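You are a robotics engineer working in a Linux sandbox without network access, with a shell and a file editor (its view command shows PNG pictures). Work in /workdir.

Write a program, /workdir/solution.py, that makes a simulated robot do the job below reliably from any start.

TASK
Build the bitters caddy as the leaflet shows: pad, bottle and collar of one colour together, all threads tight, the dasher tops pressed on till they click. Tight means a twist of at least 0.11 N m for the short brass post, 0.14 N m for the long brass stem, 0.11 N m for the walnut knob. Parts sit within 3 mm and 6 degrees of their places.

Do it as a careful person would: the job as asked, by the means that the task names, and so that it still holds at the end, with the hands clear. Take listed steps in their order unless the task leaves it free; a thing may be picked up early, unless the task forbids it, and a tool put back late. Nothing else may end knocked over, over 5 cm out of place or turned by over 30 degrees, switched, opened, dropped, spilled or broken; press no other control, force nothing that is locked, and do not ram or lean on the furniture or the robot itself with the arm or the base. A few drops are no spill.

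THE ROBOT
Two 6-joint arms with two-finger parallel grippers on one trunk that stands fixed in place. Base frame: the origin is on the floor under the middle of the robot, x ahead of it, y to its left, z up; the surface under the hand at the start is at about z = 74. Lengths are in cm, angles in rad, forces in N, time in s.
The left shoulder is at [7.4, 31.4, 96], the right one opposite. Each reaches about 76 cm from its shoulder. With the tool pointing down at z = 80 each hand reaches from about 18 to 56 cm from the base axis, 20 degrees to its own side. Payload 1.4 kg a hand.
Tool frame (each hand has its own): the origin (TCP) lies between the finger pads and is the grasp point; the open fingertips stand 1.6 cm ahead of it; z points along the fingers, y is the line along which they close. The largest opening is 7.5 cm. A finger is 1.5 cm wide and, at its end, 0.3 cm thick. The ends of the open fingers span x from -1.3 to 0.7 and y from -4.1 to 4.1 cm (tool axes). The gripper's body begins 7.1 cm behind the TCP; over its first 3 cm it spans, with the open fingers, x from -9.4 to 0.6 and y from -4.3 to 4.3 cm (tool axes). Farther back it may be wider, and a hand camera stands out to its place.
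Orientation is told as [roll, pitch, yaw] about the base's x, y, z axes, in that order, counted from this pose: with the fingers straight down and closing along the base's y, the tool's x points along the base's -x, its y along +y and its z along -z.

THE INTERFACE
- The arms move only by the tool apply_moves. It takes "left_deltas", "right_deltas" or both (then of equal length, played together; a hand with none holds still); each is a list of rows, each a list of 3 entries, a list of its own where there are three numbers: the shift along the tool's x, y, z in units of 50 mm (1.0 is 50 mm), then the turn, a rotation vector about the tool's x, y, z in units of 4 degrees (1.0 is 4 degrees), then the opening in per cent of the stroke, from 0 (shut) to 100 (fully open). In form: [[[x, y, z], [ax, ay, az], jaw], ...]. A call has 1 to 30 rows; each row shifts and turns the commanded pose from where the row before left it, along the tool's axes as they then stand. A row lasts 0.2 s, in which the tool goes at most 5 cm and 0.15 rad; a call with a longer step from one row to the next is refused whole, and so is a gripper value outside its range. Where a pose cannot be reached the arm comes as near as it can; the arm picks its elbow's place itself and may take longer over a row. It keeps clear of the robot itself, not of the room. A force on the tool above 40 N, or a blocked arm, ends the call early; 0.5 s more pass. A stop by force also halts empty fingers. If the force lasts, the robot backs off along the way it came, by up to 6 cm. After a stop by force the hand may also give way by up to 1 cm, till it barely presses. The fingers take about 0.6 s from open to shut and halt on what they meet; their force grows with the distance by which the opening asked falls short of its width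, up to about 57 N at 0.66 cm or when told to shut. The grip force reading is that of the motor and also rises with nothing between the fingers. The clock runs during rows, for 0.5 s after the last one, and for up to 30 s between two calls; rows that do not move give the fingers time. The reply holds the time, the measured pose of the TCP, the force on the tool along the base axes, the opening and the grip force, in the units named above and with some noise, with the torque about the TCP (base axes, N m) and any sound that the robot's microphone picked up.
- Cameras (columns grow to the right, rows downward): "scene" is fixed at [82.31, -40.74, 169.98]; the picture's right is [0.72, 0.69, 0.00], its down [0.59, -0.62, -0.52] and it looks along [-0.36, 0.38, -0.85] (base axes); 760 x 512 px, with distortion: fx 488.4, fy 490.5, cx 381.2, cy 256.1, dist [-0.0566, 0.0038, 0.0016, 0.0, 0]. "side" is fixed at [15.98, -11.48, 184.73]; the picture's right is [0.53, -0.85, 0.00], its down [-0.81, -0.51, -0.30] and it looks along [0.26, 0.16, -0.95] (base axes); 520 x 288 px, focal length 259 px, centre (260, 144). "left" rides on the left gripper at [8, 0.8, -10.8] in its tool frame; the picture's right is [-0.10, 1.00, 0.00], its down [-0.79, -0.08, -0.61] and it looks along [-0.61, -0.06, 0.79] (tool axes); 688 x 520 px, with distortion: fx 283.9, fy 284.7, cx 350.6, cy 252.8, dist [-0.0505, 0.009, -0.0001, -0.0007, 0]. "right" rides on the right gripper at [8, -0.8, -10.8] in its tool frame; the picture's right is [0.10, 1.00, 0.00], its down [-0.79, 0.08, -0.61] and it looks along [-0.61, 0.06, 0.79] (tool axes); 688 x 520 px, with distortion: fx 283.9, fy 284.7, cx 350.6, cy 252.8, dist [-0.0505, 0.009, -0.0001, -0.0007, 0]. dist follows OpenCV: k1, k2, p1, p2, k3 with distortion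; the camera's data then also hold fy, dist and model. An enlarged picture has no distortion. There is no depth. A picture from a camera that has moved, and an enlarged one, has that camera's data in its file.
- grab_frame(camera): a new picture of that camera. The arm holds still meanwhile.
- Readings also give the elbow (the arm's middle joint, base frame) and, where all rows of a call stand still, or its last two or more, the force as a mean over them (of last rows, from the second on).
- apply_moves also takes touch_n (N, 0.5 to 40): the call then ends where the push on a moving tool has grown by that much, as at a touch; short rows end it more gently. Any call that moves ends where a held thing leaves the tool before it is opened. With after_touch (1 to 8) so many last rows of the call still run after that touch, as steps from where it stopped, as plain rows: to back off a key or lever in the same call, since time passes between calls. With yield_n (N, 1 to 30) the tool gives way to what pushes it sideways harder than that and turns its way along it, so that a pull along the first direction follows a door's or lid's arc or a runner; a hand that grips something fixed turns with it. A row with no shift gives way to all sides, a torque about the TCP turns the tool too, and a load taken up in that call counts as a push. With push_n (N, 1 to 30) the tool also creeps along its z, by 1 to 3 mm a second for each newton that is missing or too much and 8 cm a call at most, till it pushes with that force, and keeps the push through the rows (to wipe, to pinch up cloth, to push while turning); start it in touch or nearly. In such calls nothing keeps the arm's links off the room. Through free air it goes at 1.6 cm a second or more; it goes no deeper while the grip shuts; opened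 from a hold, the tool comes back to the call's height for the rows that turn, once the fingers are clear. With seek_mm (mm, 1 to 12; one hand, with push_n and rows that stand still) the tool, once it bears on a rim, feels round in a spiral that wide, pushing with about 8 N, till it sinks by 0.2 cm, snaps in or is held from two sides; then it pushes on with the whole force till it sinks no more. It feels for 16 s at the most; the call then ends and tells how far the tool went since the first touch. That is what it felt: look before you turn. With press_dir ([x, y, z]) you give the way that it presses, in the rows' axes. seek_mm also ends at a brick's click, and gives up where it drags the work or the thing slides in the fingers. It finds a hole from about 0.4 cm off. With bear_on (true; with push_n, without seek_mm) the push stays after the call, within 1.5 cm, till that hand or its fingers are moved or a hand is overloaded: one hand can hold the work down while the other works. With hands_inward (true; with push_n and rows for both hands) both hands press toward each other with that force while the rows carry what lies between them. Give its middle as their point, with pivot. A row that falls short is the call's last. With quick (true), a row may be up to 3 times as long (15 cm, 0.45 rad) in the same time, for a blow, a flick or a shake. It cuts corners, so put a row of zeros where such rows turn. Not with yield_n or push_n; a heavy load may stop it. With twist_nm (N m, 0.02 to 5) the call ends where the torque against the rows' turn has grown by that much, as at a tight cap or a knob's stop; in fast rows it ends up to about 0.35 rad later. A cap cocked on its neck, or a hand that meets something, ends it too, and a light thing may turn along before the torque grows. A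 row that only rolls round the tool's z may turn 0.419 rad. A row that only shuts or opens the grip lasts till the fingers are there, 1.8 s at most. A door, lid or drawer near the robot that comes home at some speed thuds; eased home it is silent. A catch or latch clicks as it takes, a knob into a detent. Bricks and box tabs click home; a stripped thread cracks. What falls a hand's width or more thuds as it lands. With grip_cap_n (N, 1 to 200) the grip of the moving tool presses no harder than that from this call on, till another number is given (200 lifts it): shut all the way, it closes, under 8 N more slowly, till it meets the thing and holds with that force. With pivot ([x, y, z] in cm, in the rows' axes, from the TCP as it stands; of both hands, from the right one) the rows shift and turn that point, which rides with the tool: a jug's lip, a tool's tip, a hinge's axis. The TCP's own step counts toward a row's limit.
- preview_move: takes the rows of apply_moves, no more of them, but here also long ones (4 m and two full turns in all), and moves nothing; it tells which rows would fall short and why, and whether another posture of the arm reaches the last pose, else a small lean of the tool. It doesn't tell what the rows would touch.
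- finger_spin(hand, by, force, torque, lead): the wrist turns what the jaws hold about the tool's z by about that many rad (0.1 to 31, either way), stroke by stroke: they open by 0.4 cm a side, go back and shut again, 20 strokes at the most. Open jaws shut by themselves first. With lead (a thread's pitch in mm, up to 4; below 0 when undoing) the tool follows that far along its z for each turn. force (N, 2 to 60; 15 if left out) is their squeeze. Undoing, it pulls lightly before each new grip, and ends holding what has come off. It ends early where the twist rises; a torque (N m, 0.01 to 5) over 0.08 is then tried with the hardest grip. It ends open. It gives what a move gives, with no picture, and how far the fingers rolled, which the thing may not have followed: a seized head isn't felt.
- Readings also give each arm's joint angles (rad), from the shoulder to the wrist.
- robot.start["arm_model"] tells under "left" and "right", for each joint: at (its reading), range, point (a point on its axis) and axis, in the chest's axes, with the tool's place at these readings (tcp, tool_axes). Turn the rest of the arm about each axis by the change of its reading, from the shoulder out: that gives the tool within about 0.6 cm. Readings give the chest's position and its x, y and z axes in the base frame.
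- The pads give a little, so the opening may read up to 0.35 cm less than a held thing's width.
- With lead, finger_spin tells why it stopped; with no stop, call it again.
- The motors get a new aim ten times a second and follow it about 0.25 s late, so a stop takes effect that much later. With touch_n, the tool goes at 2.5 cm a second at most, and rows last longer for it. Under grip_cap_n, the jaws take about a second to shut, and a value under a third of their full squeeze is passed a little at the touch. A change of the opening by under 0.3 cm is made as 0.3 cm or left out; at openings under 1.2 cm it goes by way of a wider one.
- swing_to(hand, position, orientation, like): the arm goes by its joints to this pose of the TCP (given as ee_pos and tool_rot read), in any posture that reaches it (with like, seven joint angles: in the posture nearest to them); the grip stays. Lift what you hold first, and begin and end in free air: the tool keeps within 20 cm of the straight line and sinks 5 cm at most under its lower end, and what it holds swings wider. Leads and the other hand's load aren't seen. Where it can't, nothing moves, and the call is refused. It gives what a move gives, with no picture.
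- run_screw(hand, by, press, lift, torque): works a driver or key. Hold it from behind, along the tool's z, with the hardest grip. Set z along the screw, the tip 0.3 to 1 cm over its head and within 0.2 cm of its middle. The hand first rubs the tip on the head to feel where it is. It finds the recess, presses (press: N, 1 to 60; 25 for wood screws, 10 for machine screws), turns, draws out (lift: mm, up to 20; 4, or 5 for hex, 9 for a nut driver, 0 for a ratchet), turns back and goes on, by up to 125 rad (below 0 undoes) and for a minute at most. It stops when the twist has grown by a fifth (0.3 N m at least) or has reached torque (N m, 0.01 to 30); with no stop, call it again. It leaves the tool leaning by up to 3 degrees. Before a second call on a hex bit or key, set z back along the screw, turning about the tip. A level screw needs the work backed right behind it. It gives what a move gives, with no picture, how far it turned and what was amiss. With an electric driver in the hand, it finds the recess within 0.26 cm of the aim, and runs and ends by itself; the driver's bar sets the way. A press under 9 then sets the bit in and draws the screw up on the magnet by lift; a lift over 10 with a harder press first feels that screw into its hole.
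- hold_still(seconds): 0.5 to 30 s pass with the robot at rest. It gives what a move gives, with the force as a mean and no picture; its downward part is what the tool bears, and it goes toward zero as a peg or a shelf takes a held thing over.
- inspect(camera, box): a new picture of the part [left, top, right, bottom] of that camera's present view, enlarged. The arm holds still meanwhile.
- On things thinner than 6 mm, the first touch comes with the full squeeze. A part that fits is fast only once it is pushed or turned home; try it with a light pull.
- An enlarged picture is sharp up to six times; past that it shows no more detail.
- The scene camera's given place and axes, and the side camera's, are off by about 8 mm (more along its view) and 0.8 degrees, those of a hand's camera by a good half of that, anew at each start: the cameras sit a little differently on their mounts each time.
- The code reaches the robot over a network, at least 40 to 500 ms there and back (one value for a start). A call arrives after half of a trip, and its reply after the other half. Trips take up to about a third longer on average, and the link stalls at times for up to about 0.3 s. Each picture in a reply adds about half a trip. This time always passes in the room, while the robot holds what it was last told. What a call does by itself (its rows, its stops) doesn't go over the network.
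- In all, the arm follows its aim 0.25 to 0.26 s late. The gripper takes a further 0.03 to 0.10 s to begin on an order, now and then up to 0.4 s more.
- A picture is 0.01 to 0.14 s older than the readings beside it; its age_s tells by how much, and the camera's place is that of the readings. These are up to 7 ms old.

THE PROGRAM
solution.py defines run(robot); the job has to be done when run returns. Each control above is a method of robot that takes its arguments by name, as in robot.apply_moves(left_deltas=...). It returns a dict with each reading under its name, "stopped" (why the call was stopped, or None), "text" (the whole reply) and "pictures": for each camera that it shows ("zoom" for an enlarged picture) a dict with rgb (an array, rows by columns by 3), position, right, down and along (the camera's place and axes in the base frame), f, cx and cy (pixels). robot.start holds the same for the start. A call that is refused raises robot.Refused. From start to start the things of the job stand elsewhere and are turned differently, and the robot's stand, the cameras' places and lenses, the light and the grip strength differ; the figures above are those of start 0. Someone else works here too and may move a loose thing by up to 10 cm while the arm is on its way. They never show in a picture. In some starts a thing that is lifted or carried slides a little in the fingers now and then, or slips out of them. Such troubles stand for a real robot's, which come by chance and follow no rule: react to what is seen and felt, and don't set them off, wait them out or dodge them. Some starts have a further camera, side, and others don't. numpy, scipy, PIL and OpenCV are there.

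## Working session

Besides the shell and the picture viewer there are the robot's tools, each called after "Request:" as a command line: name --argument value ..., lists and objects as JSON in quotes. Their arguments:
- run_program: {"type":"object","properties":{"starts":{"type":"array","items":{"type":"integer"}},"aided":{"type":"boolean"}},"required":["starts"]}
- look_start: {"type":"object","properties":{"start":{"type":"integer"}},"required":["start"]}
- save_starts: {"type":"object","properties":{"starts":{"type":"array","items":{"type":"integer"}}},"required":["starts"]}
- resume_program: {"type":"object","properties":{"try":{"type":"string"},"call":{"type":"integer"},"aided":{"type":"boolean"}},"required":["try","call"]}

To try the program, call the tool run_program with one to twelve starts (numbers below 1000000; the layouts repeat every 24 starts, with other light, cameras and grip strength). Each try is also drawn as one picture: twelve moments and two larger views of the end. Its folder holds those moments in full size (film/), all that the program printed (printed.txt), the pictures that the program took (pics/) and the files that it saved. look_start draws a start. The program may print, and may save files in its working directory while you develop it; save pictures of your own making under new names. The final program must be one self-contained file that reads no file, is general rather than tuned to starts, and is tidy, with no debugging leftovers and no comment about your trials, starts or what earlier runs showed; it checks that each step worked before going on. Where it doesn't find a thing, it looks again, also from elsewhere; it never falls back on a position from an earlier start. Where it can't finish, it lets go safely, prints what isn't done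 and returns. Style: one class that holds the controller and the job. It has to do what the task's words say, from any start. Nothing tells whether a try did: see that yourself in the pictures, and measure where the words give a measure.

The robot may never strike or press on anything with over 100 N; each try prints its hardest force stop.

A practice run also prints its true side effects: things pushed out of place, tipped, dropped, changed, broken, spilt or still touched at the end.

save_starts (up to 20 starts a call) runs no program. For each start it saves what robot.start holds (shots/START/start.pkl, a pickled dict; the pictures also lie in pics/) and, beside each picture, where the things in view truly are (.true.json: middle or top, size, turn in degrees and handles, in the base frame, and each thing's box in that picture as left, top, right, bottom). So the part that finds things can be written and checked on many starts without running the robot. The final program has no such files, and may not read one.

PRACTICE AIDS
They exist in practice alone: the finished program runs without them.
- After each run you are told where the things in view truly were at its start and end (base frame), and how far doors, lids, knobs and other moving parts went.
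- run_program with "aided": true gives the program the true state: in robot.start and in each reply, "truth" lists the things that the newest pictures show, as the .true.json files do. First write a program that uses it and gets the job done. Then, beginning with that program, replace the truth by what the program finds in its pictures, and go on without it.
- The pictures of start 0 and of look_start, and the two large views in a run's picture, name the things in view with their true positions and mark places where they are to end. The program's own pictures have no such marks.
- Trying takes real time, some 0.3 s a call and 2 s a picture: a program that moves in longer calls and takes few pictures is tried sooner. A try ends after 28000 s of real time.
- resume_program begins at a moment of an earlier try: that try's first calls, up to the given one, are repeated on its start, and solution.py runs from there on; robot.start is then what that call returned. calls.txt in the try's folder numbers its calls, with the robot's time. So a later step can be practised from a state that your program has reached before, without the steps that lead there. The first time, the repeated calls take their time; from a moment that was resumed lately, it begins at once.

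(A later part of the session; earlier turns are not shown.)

Request:
run_program --starts '[1]' --aided true

```text
start 1: the program ran to its end; ended at 2 s after 8 calls; force stops 0; side effects: none; picture: runs/003_start1/film.png
truly, at the start (base frame, cm): marble caddy base middle [45.0, 6.4, 75.4], turned -133.0 degrees; walnut gallery plate middle [58.3, -26.1, 75.4], turned -90.0 degrees; orange bitters bottle middle [61.3, 37.9, 79.9], turned -92.0 degrees; orange neck collar middle [52.9, 44.3, 75.0], turned -92.0 degrees; red bitters bottle middle [61.6, 50.3, 79.9], turned -92.0 degrees; red neck collar middle [50.2, 31.2, 75.0], turned -80.0 degrees; green bitters bottle middle [61.1, 31.7, 79.9], turned -92.0 degrees; green neck collar middle [53.1, 50.5, 75.0], turned -92.0 degrees; blue bitters bottle middle [61.4, 44.1, 79.9], turned -92.0 degrees; blue neck collar middle [52.8, 38.1, 75.0], turned -92.0 degrees; short brass post middle [51.0, -39.1, 75.4], turned -102.0 degrees; long brass stem middle [62.3, -38.1, 78.4], turned -90.0 degrees; walnut knob middle [46.3, -38.6, 75.8], turned -90.0 degrees; steel dasher top middle [45.4, 44.5, 76.0], turned -92.0 degrees; steel dasher top middle [45.2, 35.2, 76.0], turned -92.0 degrees; steel dasher top middle [45.3, -29.4, 76.0], turned 112.0 degrees
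truly, at the end (base frame, cm): marble caddy base middle [45.0, 6.4, 75.4], turned -133.0 degrees; walnut gallery plate middle [58.3, -26.1, 75.4], turned -90.0 degrees; orange bitters bottle middle [61.3, 37.9, 79.9], turned -92.0 degrees; orange neck collar middle [52.9, 44.3, 75.0], turned -92.0 degrees; red bitters bottle middle [61.6, 50.3, 79.9], turned -92.0 degrees; red neck collar middle [50.2, 31.2, 75.0], turned -80.0 degrees; green bitters bottle middle [61.1, 31.7, 79.9], turned -92.0 degrees; green neck collar middle [53.1, 50.5, 75.0], turned -92.0 degrees; blue bitters bottle middle [61.4, 44.1, 79.9], turned -92.0 degrees; blue neck collar middle [52.8, 38.1, 75.0], turned -92.0 degrees; short brass post middle [51.0, -39.1, 75.4], turned -102.0 degrees; long brass stem middle [62.3, -38.1, 78.4], turned -90.0 degrees; walnut knob middle [46.3, -38.6, 75.8], turned -90.0 degrees; steel dasher top middle [45.4, 44.5, 76.0], turned -92.0 degrees; steel dasher top middle [45.2, 35.2, 76.0], turned -92.0 degrees; steel dasher top middle [45.3, -29.4, 76.0], turned 112.0 degrees
 0.66, 148.14]), 'right': array([ 0.0905, -0.9959,  0.    ]), 'down': array([-0.8562, -0.0778, -0.5108]), 'along': array([ 0.5087,  0.0462, -0.8597]), 'f': 1209.5, 'cx': 788.6, 'cy': 736.7, 'age_s': 0.033, 'rgb': (511, 760, 3)}
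3.70 times; it has an f, cx and cy of its own
{'position': array([  2.66,   0.65, 148.14]), 'right': array([ 0.0905, -0.9959,  0.    ]), 'down': array([-0.8562, -0.0778, -0.5108]), 'along': array([ 0.5087,  0.0462, -0.8597]), 'f': 2573.1, 'cx': 1564.9, 'cy': 1395.2, 'age_s': 0.029, 'rgb': (511, 760, 3)}
7.87 times; it has an f, cx and cy of its own
{'position': array([  2.66,   0.65, 148.14]), 'right': array([ 0.0905, -0.9959,  0.    ]), 'down': array([-0.8562, -0.0778, -0.5108]), 'along': array([ 0.5087,  0.0462, -0.8597]), 'f': 2640.4, 'cx': 946.9, 'cy': 1412.4, 'age_s': 0.024, 'rgb': (511, 760, 3)}
8.08 times; it has an f, cx and cy of its own
{'position': array([  2.66,   0.65, 148.14]), 'right': array([ 0.0905, -0.9959,  0.    ]), 'down': array([-0.8562, -0.0778, -0.5108]), 'along': array([ 0.5087,  0.0462, -0.8597]), 'f': 2119.8, 'cx': 1350.7, 'cy': 942.5, 'age_s': 0.044, 'rgb': (511, 760, 3)}
6.49 times; it has an f, cx and cy of its own
{'position': array([  2.66,   0.65, 148.14]), 'right': array([ 0.0905, -0.9959,  0.    ]), 'down': array([-0.8562, -0.0778, -0.5108]), 'along': array([ 0.5087,  0.0462, -0.8597]), 'f': 2160.1, 'cx': 841.3, 'cy': 947.7, 'age_s': 0.03, 'rgb': (511, 760, 3)}
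6.61 times; it has an f, cx and cy of its own
{'position': array([  2.66,   0.65, 148.14]), 'right': array([ 0.0905, -0.9959,  0.    ]), 'down': array([-0.8562, -0.0778, -0.5108]), 'along': array([ 0.5087,  0.0462, -0.8597]), 'f': 1359.8, 'cx': 938.1, 'cy': 410.6, 'age_s': 0.026, 'rgb': (511, 760, 3)}
4.16 times; it has an f, cx and cy of its own
{'position': array([  2.66,   0.65, 148.14]), 'right': array([ 0.0905, -0.9959,  0.    ]), 'down': array([-0.8562, -0.0778, -0.5108]), 'along': array([ 0.5087,  0.0462, -0.8597]), 'f': 1857.4, 'cx': 443.9, 'cy': 233.4, 'age_s': 0.045, 'rgb': (511, 760, 3)}
5.68 times; it has an f, cx and cy of its own
{'position': array([  2.66,   0.65, 148.14]), 'right': array([ 0.0905, -0.9959,  0.    ]), 'down': array([-0.8562, -0.0778, -0.5108]), 'along': array([ 0.5087,  0.0462, -0.8597]), 'f': 1638.1, 'cx': -354.0, 'cy': 287.9, 'age_s': 0.017, 'rgb': (511, 760, 3)}
5.01 times; it has an f, cx and cy of its own
dict_keys(['stopped', 'text', '5.01 times; it has an f, cx and cy of its own', 'truth', 'pictures'])
```

```bash
cd /workdir; ls -R runs/003_start1 | head -60; cat runs/003_start1/calls.txt
```

```text
runs/003_start1:
calls.txt
film
film.png
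pics
printed.txt
solution.py

runs/003_start1/film:
00_0s.png
01_0s.png
02_0s.png
03_0s.png
04_0s.png
05_0s.png
06_2s.png
07_2s.png
08_2s.png
09_2s.png
10_2s.png
11_2s.png

runs/003_start1/pics:
000_left.json
000_left.png
000_right.json
000_right.png
000_scene.json
000_scene.png
000_side.json
000_side.png
001_zoom.json
001_zoom.png
002_zoom.json
002_zoom.png
003_zoom.json
003_zoom.png
004_zoom.json
004_zoom.png
005_zoom.json
005_zoom.png
006_zoom.json
006_zoom.png
007_zoom.json
007_zoom.png
008_zoom.json
008_zoom.png
1 0.1 s inspect
2 0.4 s inspect
3 0.6 s inspect
4 0.8 s inspect
5 1.0 s inspect
6 1.3 s inspect
7 1.5 s inspect
8 1.7 s inspect
```

```bash
cd /workdir; python3 -c "
from PIL import Image
W=Image.new('RGB',(760*2,511*2))
for j in range(4): W.paste(Image.open(f'runs/003_start1/pics/00{j+2}_zoom.png'),((j%2)*760,(j//2)*511))
W.save('tmp/a.png')
W=Image.new('RGB',(760*2,511*2))
for j,k in enumerate([1,6,7,8]): W.paste(Image.open(f'runs/003_start1/pics/00{k}_zoom.png'),((j%2)*760,(j//2)*511))
W.save('tmp/b.png')
"
```

```text
(no output)
```

View /workdir/tmp/a.png

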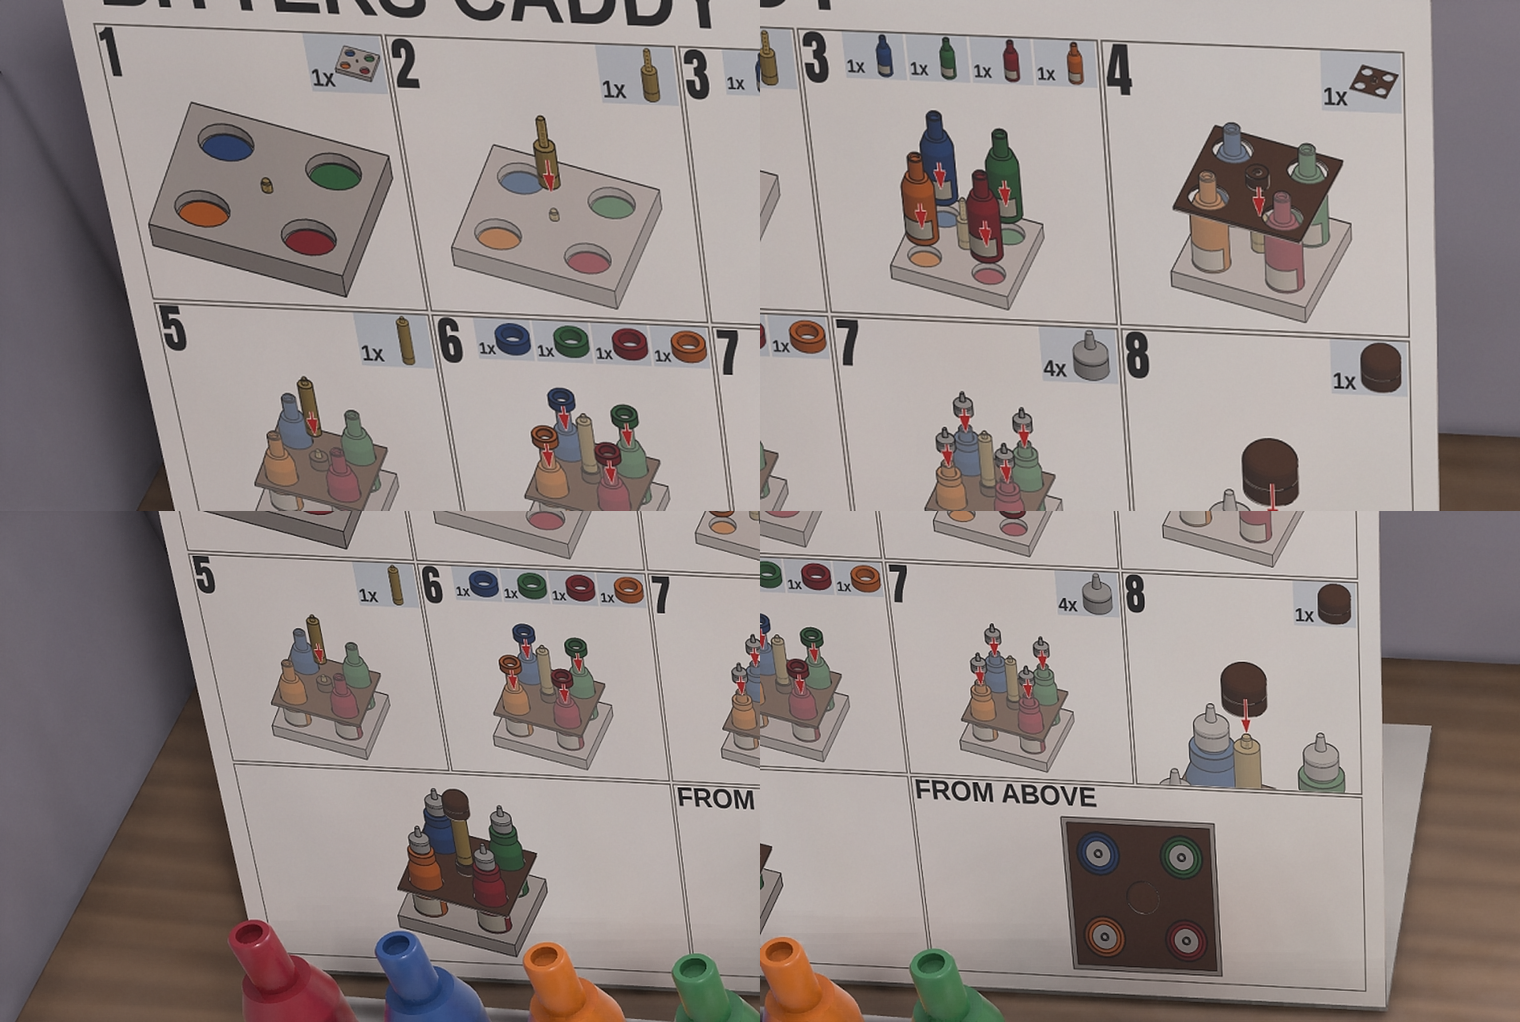

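View /workdir/tmp/b.png

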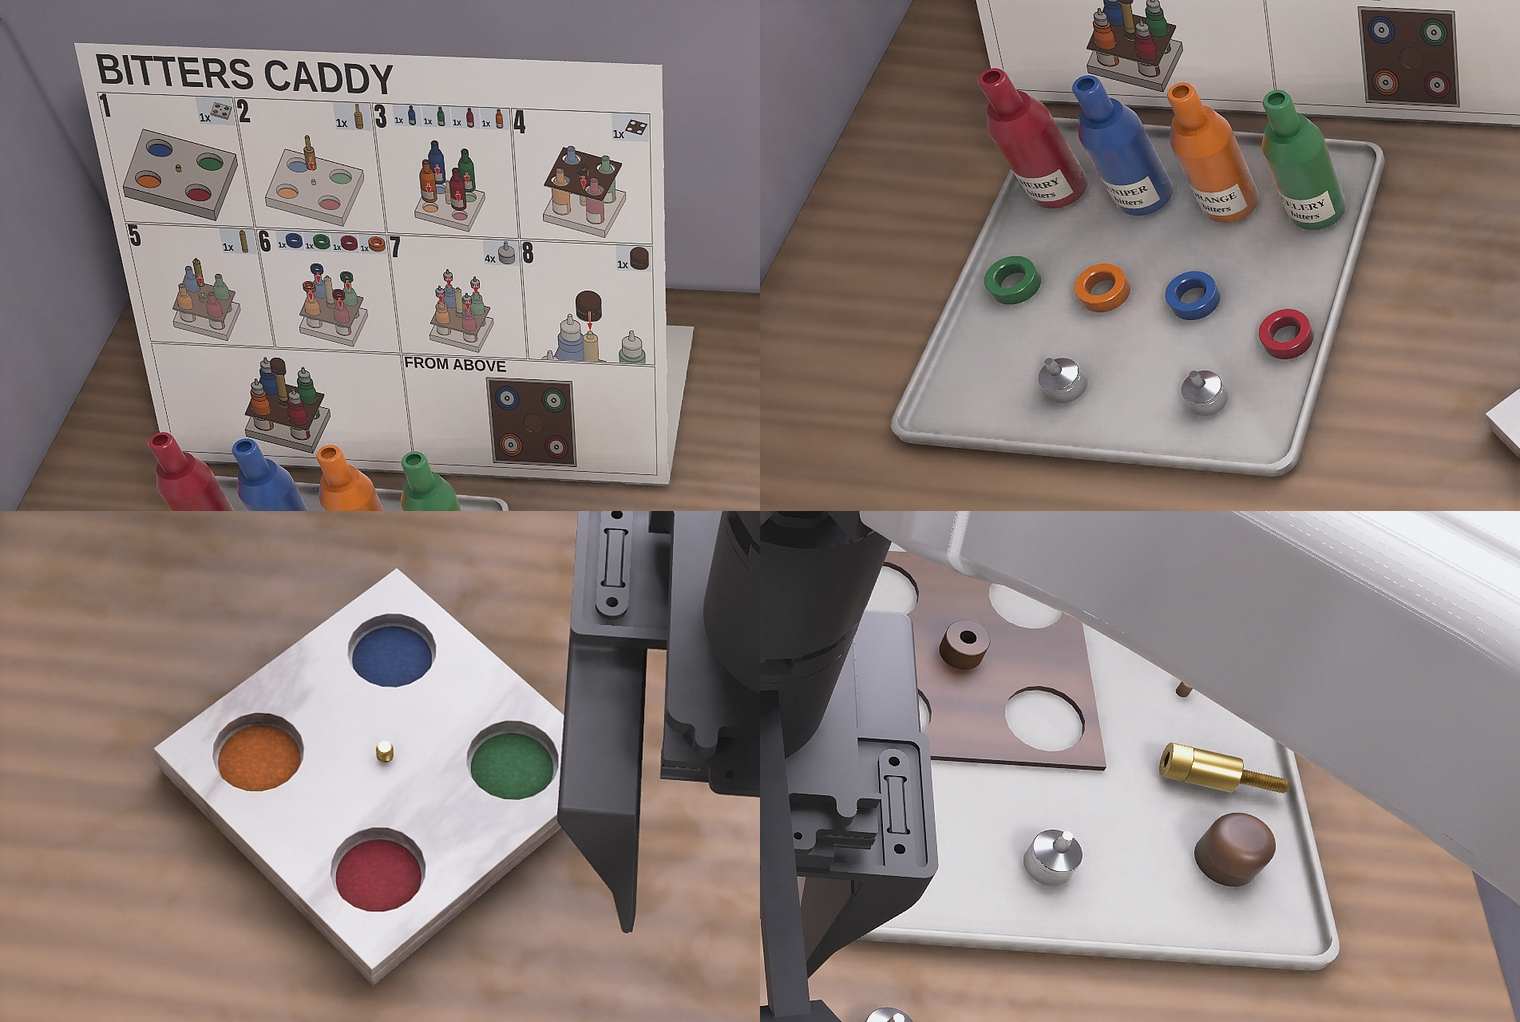

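```bash
cd /workdir; python3 -c "
import pickle,json,glob
ab={'marble caddy base':'BASE','walnut gallery plate':'PL','short brass post':'post','long brass stem':'stem','walnut knob':'knob','steel dasher top':'d'}
for i in range(24):
    s=pickle.load(open(f'shots/{i}/start.pkl','rb'))
    seen={}
    for f in glob.glob(f'shots/{i}/pics/*.true.json'):
        for t in json.load(open(f))['things']:
            seen[(t['name'],tuple(t['centre']))]=t
    o=[]
    for t in seen.values():
        n=ab.get(t['name']) or t['name'][0]+('B' if 'bottle' in t['name'] else 'c')
        o.append(f\"{n}({t['centre'][0]:.0f},{t['centre'][1]:.0f}\"+(f\",{t['yaw']:.0f}\" if n in('BASE','PL') or t['tilt'] else '')+(f\",T{t['tilt']}\" if t['tilt'] else '')+')')
    print(i,[round(x) for x in s['pictures']['scene']['position']],round(s['pictures']['scene']['f']),'side' in s['pictures'],' '.join(o))
"
python3 -c "
from PIL import Image
ims=[Image.open(f'/workdir/shots/{i}/pics/000_scene.png') for i in range(12,24)]
W=Image.new('RGB',(570*3,384*4))
for j in range(12): W.paste(ims[j].resize((570,384),Image.LANCZOS),((j%3)*570,(j//3)*384))
W.save(f'/workdir/tmp/scenes2.png')
"
```

```text
0 [82, -41, 170] 488 True BASE(43,9,157) PL(59,-26,-87) oB(61,38) oc(47,47) rB(61,51) rc(56,31) gB(61,32) gc(53,51) bB(61,44) bc(51,36) post(58,-38) stem(63,-38) knob(47,-39) d(27,39) d(45,35) d(35,-25)
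1 [3, 1, 148] 327 True BASE(45,6,-133) PL(58,-26,-90) oB(61,38) oc(53,44) rB(62,50) rc(50,31) gB(61,32) gc(53,50) bB(61,44) bc(53,38) post(51,-39,-102,T90) stem(62,-38) knob(46,-39) d(45,44) d(45,35) d(45,-29)
2 [19, -38, 170] 417 True BASE(53,14,173) PL(60,-21,-92) oB(61,43) oc(50,49) rB(62,56) rc(53,37) gB(61,37) gc(53,56) bB(61,49) bc(53,43) post(58,-33) stem(64,-33) knob(48,-33) d(45,54) d(45,40) d(35,-21)
3 [86, -58, 162] 481 True BASE(52,3,119) PL(59,-30,-90) oB(61,33) oc(53,40) rB(61,46) rc(56,26) gB(61,27) gc(53,46) bB(61,40) bc(51,32) post(53,-42,56,T90) stem(63,-42) knob(47,-43) d(46,45) d(45,30) d(46,-24)
4 [83, -81, 186] 633 True BASE(51,10,-35) PL(59,-23,-87) oB(61,43) oc(53,50) rB(61,56) rc(53,37) gB(61,37) gc(53,56) bB(61,50) bc(54,42) post(58,-35) stem(64,-34) knob(48,-36) d(45,50) d(45,40) d(34,-27)
5 [-5, -66, 194] 616 True BASE(51,4,24) PL(60,-27,-82) oB(61,37) oc(53,44) rB(61,51) rc(53,32) gB(61,32) gc(53,51) bB(61,44) bc(50,38) post(60,-39) stem(65,-38) knob(50,-41) d(45,44) d(45,35) d(43,-23)
6 [5, -61, 202] 570 True BASE(51,14,-80) PL(58,-26,-90) oB(61,38) oc(51,44) rB(61,51) rc(48,31) gB(61,32) gc(53,51) bB(58,45) bc(46,40) post(54,-38,62,T90) stem(62,-38) knob(46,-39) d(45,44) d(47,49) d(36,-22)
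7 [-7, -58, 200] 608 True BASE(43,7,53) PL(58,-26,-90) oB(61,38) oc(53,44) rB(61,51) rc(49,31) gB(61,32) gc(50,50) bB(59,45) bc(56,35) post(52,-38,-179,T90) stem(62,-38) knob(46,-39) d(43,49) d(45,35) d(46,-22)
8 [7, -63, 201] 581 True BASE(47,2,-42) PL(58,-26,-90) oB(60,36) oc(53,44) rB(62,49) rc(55,32) gB(60,30) gc(54,50) bB(47,47) bc(58,42) post(53,-40,140,T90) stem(62,-38) knob(46,-39) d(26,45) d(45,39) d(34,-30)
9 [70, -71, 158] 481 True BASE(43,4,70) PL(49,-32,-8) oB(61,33) oc(53,40) rB(61,46) rc(55,27) gB(61,27) gc(55,45) bB(61,40) bc(53,33) post(52,-43,136,T90) stem(62,-43) knob(46,-44) d(44,43) d(45,30) d(35,-31)
10 [40, -105, 168] 647 True BASE(45,10,-147) PL(58,-26,-90) oB(61,38) oc(51,44) rB(61,51) rc(53,32) gB(61,32) gc(53,51) bB(61,44) bc(53,38) post(57,-38) stem(62,-38) knob(46,-39) d(45,44) d(45,35) d(45,-28)
11 [40, -90, 187] 608 True BASE(44,12,-28) PL(58,-26,-90) oB(61,38) oc(48,42) rB(61,51) rc(50,32) gB(61,32) gc(53,51) bB(61,44) bc(53,38) post(57,-38) stem(62,-38) knob(46,-39) d(44,50) d(45,35) d(44,-24)
12 [88, -77, 140] 529 True BASE(47,-2,-15) PL(58,-36,-90) oB(58,28) oc(53,34) rB(61,41) rc(53,22) gB(61,22) gc(52,41) bB(61,35) bc(48,30) post(53,-49,-69,T90) stem(62,-48) knob(46,-49) d(46,38) d(45,25) d(33,-38)
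13 [-9, -56, 198] 612 True BASE(54,4,-80) PL(58,-26,-85) oB(61,38) oc(53,44) rB(61,51) rc(53,32) gB(61,32) gc(53,51) bB(61,44) bc(47,42) post(58,-38) stem(64,-38) knob(48,-40) d(44,48) d(45,35) d(44,-26)
14 [74, -80, 192] 616 True BASE(53,1,164) PL(58,-26,-90) oB(61,38) oc(53,44) rB(61,51) rc(54,31) gB(61,32) gc(53,51) bB(61,44) bc(55,39) post(57,-38) stem(62,-38) knob(46,-39) d(45,44) d(45,35) d(33,-28)
15 [76, -85, 187] 631 True BASE(48,13,140) PL(58,-26,-90) oB(61,38) oc(53,44) rB(61,51) rc(51,33) gB(61,32) gc(53,51) bB(61,44) bc(53,38) post(57,-38) stem(62,-38) knob(46,-39) d(45,39) d(27,40) d(46,-22)
16 [84, -62, 161] 484 True BASE(54,2,47) PL(59,-33,-91) oB(61,33) oc(47,37) rB(61,46) rc(53,27) gB(61,27) gc(48,45) bB(58,39) bc(53,33) post(57,-45) stem(62,-45) knob(46,-45) d(42,44) d(27,35) d(36,-24)
17 [39, -82, 185] 620 True BASE(46,17,-168) PL(58,-15,-91) oB(61,48) oc(50,55) rB(61,60) rc(53,42) gB(62,42) gc(53,60) bB(61,54) bc(53,48) post(58,-28,119,T90) stem(62,-27) knob(46,-27) d(45,54) d(46,45) d(43,-10)
18 [78, -77, 195] 617 True BASE(47,2,141) PL(58,-26,-90) oB(61,38) oc(53,44) rB(61,51) rc(51,31) gB(61,32) gc(53,51) bB(58,45) bc(56,37) post(53,-38,-125,T90) stem(62,-38) knob(46,-39) d(45,44) d(45,35) d(36,-20)
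19 [63, -79, 141] 514 True BASE(42,10,-134) PL(58,-25,91) oB(61,38) oc(50,44) rB(61,51) rc(50,32) gB(61,32) gc(55,51) bB(61,44) bc(53,38) post(55,-38,42,T90) stem(63,-38) knob(47,-38) d(45,44) d(45,35) d(47,-30)
20 [-9, -61, 198] 597 True BASE(54,1,-34) PL(59,-29,-94) oB(61,33) oc(53,40) rB(61,46) rc(51,26) gB(61,27) gc(53,46) bB(61,40) bc(50,31) post(49,-25,118,T90) stem(61,-43) knob(45,-43) d(30,45) d(45,30) d(35,-26)
21 [78, -100, 173] 647 True BASE(42,8,-91) PL(60,-31,-93) oB(62,33) oc(50,38) rB(62,45) rc(50,26) gB(61,27) gc(53,46) bB(62,39) bc(50,33) post(54,-44,-132,T90) stem(63,-44) knob(47,-43) d(46,40) d(45,30) d(33,-29)
22 [84, -66, 150] 519 True BASE(51,9,36) PL(58,-26,-90) oB(61,38) oc(55,46) rB(61,51) rc(53,32) gB(61,32) gc(53,51) bB(61,44) bc(53,38) post(50,-39,84,T90) stem(62,-38) knob(46,-39) d(45,44) d(45,35) d(34,-20)
23 [53, -83, 142] 491 True BASE(49,13,-118) PL(58,-29,-92) oB(61,38) oc(53,44) rB(61,51) rc(53,32) gB(61,32) gc(53,51) bB(61,44) bc(53,38) post(52,-42,38,T90) stem(62,-41) knob(46,-41) d(42,49) d(45,35) d(35,-26)
```

View /workdir/tmp/scenes2.png

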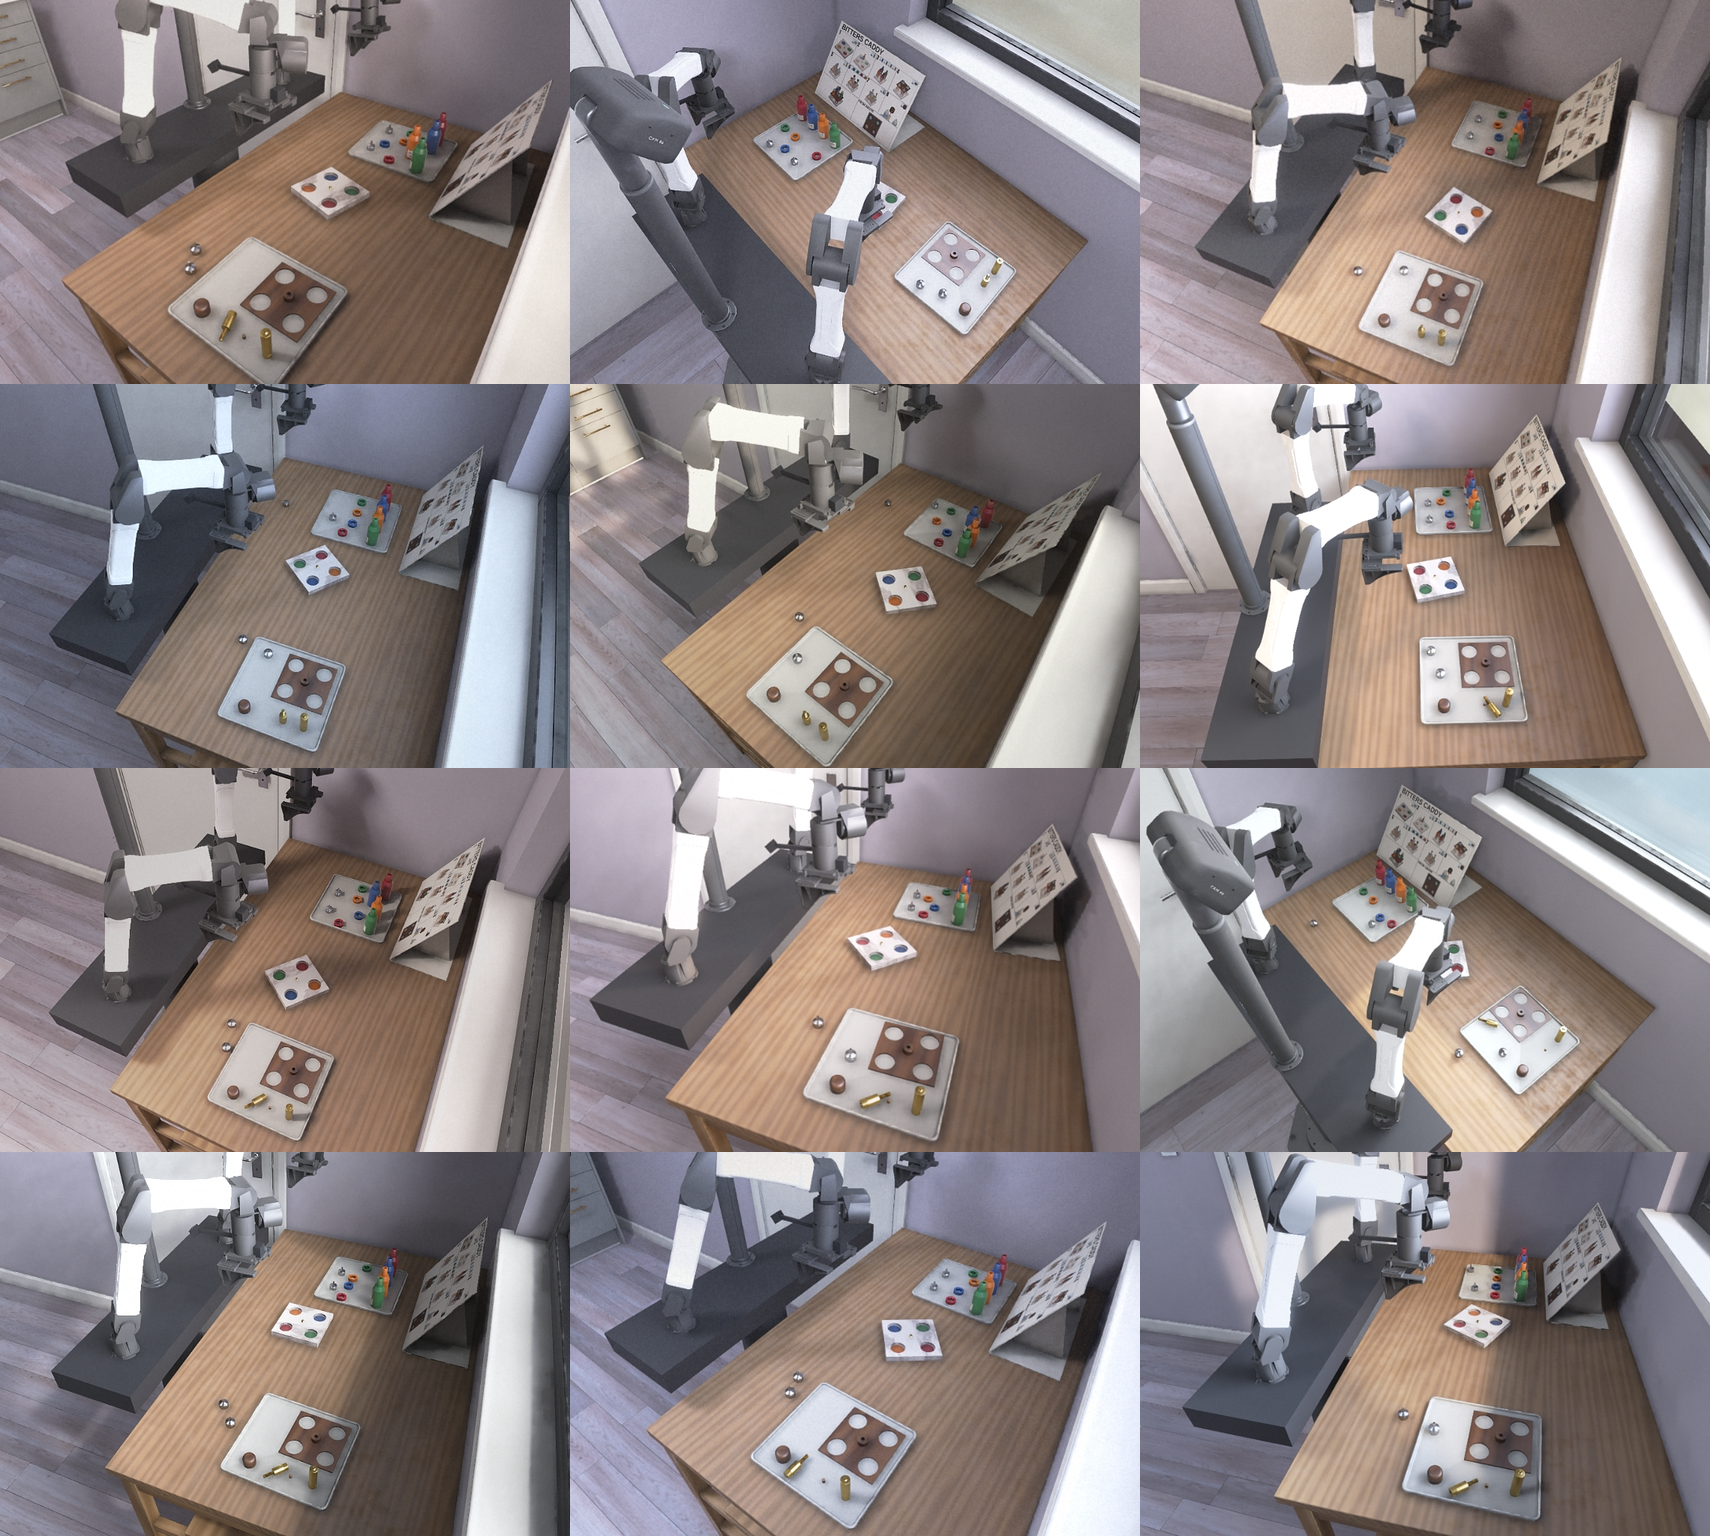

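```bash
cd /workdir; cat > solution.py <<'EOF'
import os, time, numpy as np, sys
def run(robot):
    print(os.getcwd(), os.listdir('.'), os.path.exists('/workdir/shots'), sys.version, os.cpu_count())
    print([a for a in dir(robot) if not a.startswith('_')])
    def mv(rows, **k):
        t=time.time()
        r=robot.apply_moves(right_deltas=rows, **k)
        print(rows[0], len(rows), '->', r['time'], r['right_ee_pos'], r['right_tool_rot'], r['right_contact_force'], r['right_grip_width'], list(r['pictures']), round(time.time()-t,2))
        return r
    Z=[[0,0,0],[0,0,0],100]
    r=mv([Z]); print(r['text']); print(r.keys())
    mv([Z]); mv([Z]*5)
    mv([[[-0.4,0,0],[0,0,0],100]]*5)
    mv([Z]*3)
    mv([[[0,0,0.4],[0,0,0],100]]*5)
    mv([Z]*3)
    for i in range(6): mv([[[-0.02,0,0],[0,0,0],100]])
    for i in range(10): mv([[[0.02,0,0],[0,0,0],100]])
    for i in range(8): mv([[[0,0.02,0],[0,0,0],100]])
    for i in range(10): mv([[[0,-0.02,0],[0,0,0],100]])
    for i in range(10): mv([[[0,0,-0.02],[0,0,0],100]])
    for i in range(10): mv([[[0,0,0.02],[0,0,0],100]])
    t=time.time(); r=robot.grab_frame(camera='right'); print(r['text'], r.keys(), time.time()-t)
    r=robot.preview_move(right_deltas=[[[-8,0,0],[0,0,0],100]]); print(r)
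    r=robot.hold_still(seconds=0.5); print(r['text'])
EOF
```

```text
(no output)
```

Request:
run_program --starts '[10]'

```text
start 10: the program ran to its end; ended at 62 s after 64 calls; force stops 0; side effects: none; picture: runs/004_start10/film.png
truly, at the start (base frame, cm): marble caddy base middle [45.3, 10.0, 75.4], turned -147.0 degrees; walnut gallery plate middle [58.3, -26.1, 75.4], turned -90.0 degrees; orange bitters bottle middle [61.3, 38.3, 79.9], turned -90.0 degrees; orange neck collar middle [50.6, 44.4, 75.0], turned 18.0 degrees; red bitters bottle middle [61.3, 50.7, 79.9], turned -90.0 degrees; red neck collar middle [52.8, 32.1, 75.0], turned -90.0 degrees; green bitters bottle middle [61.3, 32.1, 79.9], turned -90.0 degrees; green neck collar middle [52.8, 50.7, 75.0], turned -90.0 degrees; blue bitters bottle middle [61.3, 44.5, 79.9], turned -90.0 degrees; blue neck collar middle [52.8, 38.3, 75.0], turned -90.0 degrees; short brass post middle [56.8, -38.1, 77.6], turned -90.0 degrees; long brass stem middle [62.3, -38.1, 78.4], turned -90.0 degrees; walnut knob middle [46.3, -38.6, 75.8], turned -90.0 degrees; steel dasher top middle [45.3, 44.5, 76.0], turned -90.0 degrees; steel dasher top middle [45.3, 35.2, 76.0], turned -90.0 degrees; steel dasher top middle [44.9, -28.4, 76.0], turned -116.0 degrees
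truly, at the end (base frame, cm): marble caddy base middle [45.3, 10.0, 75.4], turned -147.0 degrees; walnut gallery plate middle [58.3, -26.1, 75.4], turned -90.0 degrees; orange bitters bottle middle [61.3, 38.3, 79.9], turned -90.0 degrees; orange neck collar middle [50.6, 44.4, 75.0], turned 18.0 degrees; red bitters bottle middle [61.3, 50.7, 79.9], turned -90.0 degrees; red neck collar middle [52.8, 32.1, 75.0], turned -90.0 degrees; green bitters bottle middle [61.3, 32.1, 79.9], turned -90.0 degrees; green neck collar middle [52.8, 50.7, 75.0], turned -90.0 degrees; blue bitters bottle middle [61.3, 44.5, 79.9], turned -90.0 degrees; blue neck collar middle [52.8, 38.3, 75.0], turned -90.0 degrees; short brass post middle [56.8, -38.1, 77.6], turned -90.0 degrees; long brass stem middle [62.3, -38.1, 78.4], turned -90.0 degrees; walnut knob middle [46.3, -38.6, 75.8], turned -90.0 degrees; steel dasher top middle [45.3, 44.5, 76.0], turned -90.0 degrees; steel dasher top middle [45.3, 35.2, 76.0], turned -90.0 degrees; steel dasher top middle [44.9, -28.4, 76.0], turned -116.0 degrees
, 0.5, -2.4] 7.5 [] 0.2
[[0, 0, -0.02], [0, 0, 0], 100] 1 -> 50.9 [35.73, -6.09, 86.33] [-0.004, 0.021, 0.002] [0.0, 0.7, -2.7] 7.5 [] 0.34
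[[0, 0, 0.02], [0, 0, 0], 100] 1 -> 51.9 [35.73, -6.05, 86.32] [-0.004, 0.019, 0.002] [-0.3, -0.9, -2.9] 7.5 [] 0.23
[[0, 0, 0.02], [0, 0, 0], 100] 1 -> 52.9 [35.73, -6.05, 86.34] [-0.004, 0.019, 0.002] [0.0, 1.1, -1.8] 7.5 [] 0.21
[[0, 0, 0.02], [0, 0, 0], 100] 1 -> 53.8 [35.77, -6.07, 86.34] [-0.004, 0.019, 0.002] [0.9, 1.5, -2.3] 7.5 [] 0.25
[[0, 0, 0.02], [0, 0, 0], 100] 1 -> 54.8 [35.78, -6.06, 86.34] [-0.002, 0.019, 0.002] [1.4, 1.1, -1.2] 7.5 [] 0.21
[[0, 0, 0.02], [0, 0, 0], 100] 1 -> 55.7 [35.82, -6.04, 86.34] [-0.002, 0.018, 0.002] [5.0, 4.5, -0.2] 7.5 [] 0.2
[[0, 0, 0.02], [0, 0, 0], 100] 1 -> 56.6 [35.85, -6.01, 86.31] [0.0, 0.016, 0.002] [4.4, 3.5, -1.0] 7.5 [] 0.38
[[0, 0, 0.02], [0, 0, 0], 100] 1 -> 57.6 [35.85, -6.02, 86.3] [0.0, 0.016, 0.002] [3.3, 3.2, 0.2] 7.5 [] 0.22
[[0, 0, 0.02], [0, 0, 0], 100] 1 -> 58.5 [35.87, -5.96, 86.28] [0.002, 0.014, 0.002] [3.9, 3.3, 0.3] 7.5 [] 0.21
[[0, 0, 0.02], [0, 0, 0], 100] 1 -> 59.5 [35.92, -5.97, 86.18] [0.002, 0.012, 0.002] [3.5, 3.4, 0.0] 7.5 [] 0.21
[[0, 0, 0.02], [0, 0, 0], 100] 1 -> 60.4 [35.95, -5.94, 86.17] [0.004, 0.01, 0.002] [3.3, 2.8, 0.3] 7.5 [] 0.23
taken dict_keys(['stopped', 'text', 'taken', 'pictures']) 0.7420361042022705
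{'stopped': None, 'text': 'right hand would fall short: row 1 (row 1: joint 4 at its end (1 is at the shoulder); short by 28.6 cm and 0.0 rad; no clear posture reaches the last pose from here)', 'right hand would fall short': 'row 1 (row 1: joint 4 at its end (1 is at the shoulder); short by 28.6 cm and 0.0 rad; no clear posture reaches the last pose from here)', 'pictures': {}}
time: 62.3
left_ee_pos: [22.92, 50.27, 96.0]
left_tool_rot: [0.011, 0.003, 0.005]
left_contact_force: [0.3, -0.4, 0.4]
left_mean force: [-0.09, 0.12, -0.16]
left_moment: [0.01, 0.0, -0.02]
left_grip_width: 7.5
left_grasp_force: 0.1
left_joint angles: [-0.756, 0.086, 0.0, 1.817, 1.236, 1.581, -0.75]
left_elbow: [9.09, 32.89, 122.31]
right_ee_pos: [35.95, -5.94, 86.17]
right_tool_rot: [0.004, 0.01, 0.002]
right_contact_force: [2.7, 3.0, 1.0]
right_mean force: [3.08, 2.63, 0.26]
right_moment: [-0.06, 0.04, -0.02]
right_grip_width: 7.5
right_grasp_force: 0.0
right_joint angles: [0.607, 0.644, 0.0, 1.447, 1.058, 1.562, 0.606]
right_elbow: [20.58, -19.79, 117.09]
chest position: [0.01, 0.01, 96.0]
chest axes: [[1.0, 0.0, 0.0], [0.0, 1.0, 0.0], [0.0, 0.0, 1.0]]
```

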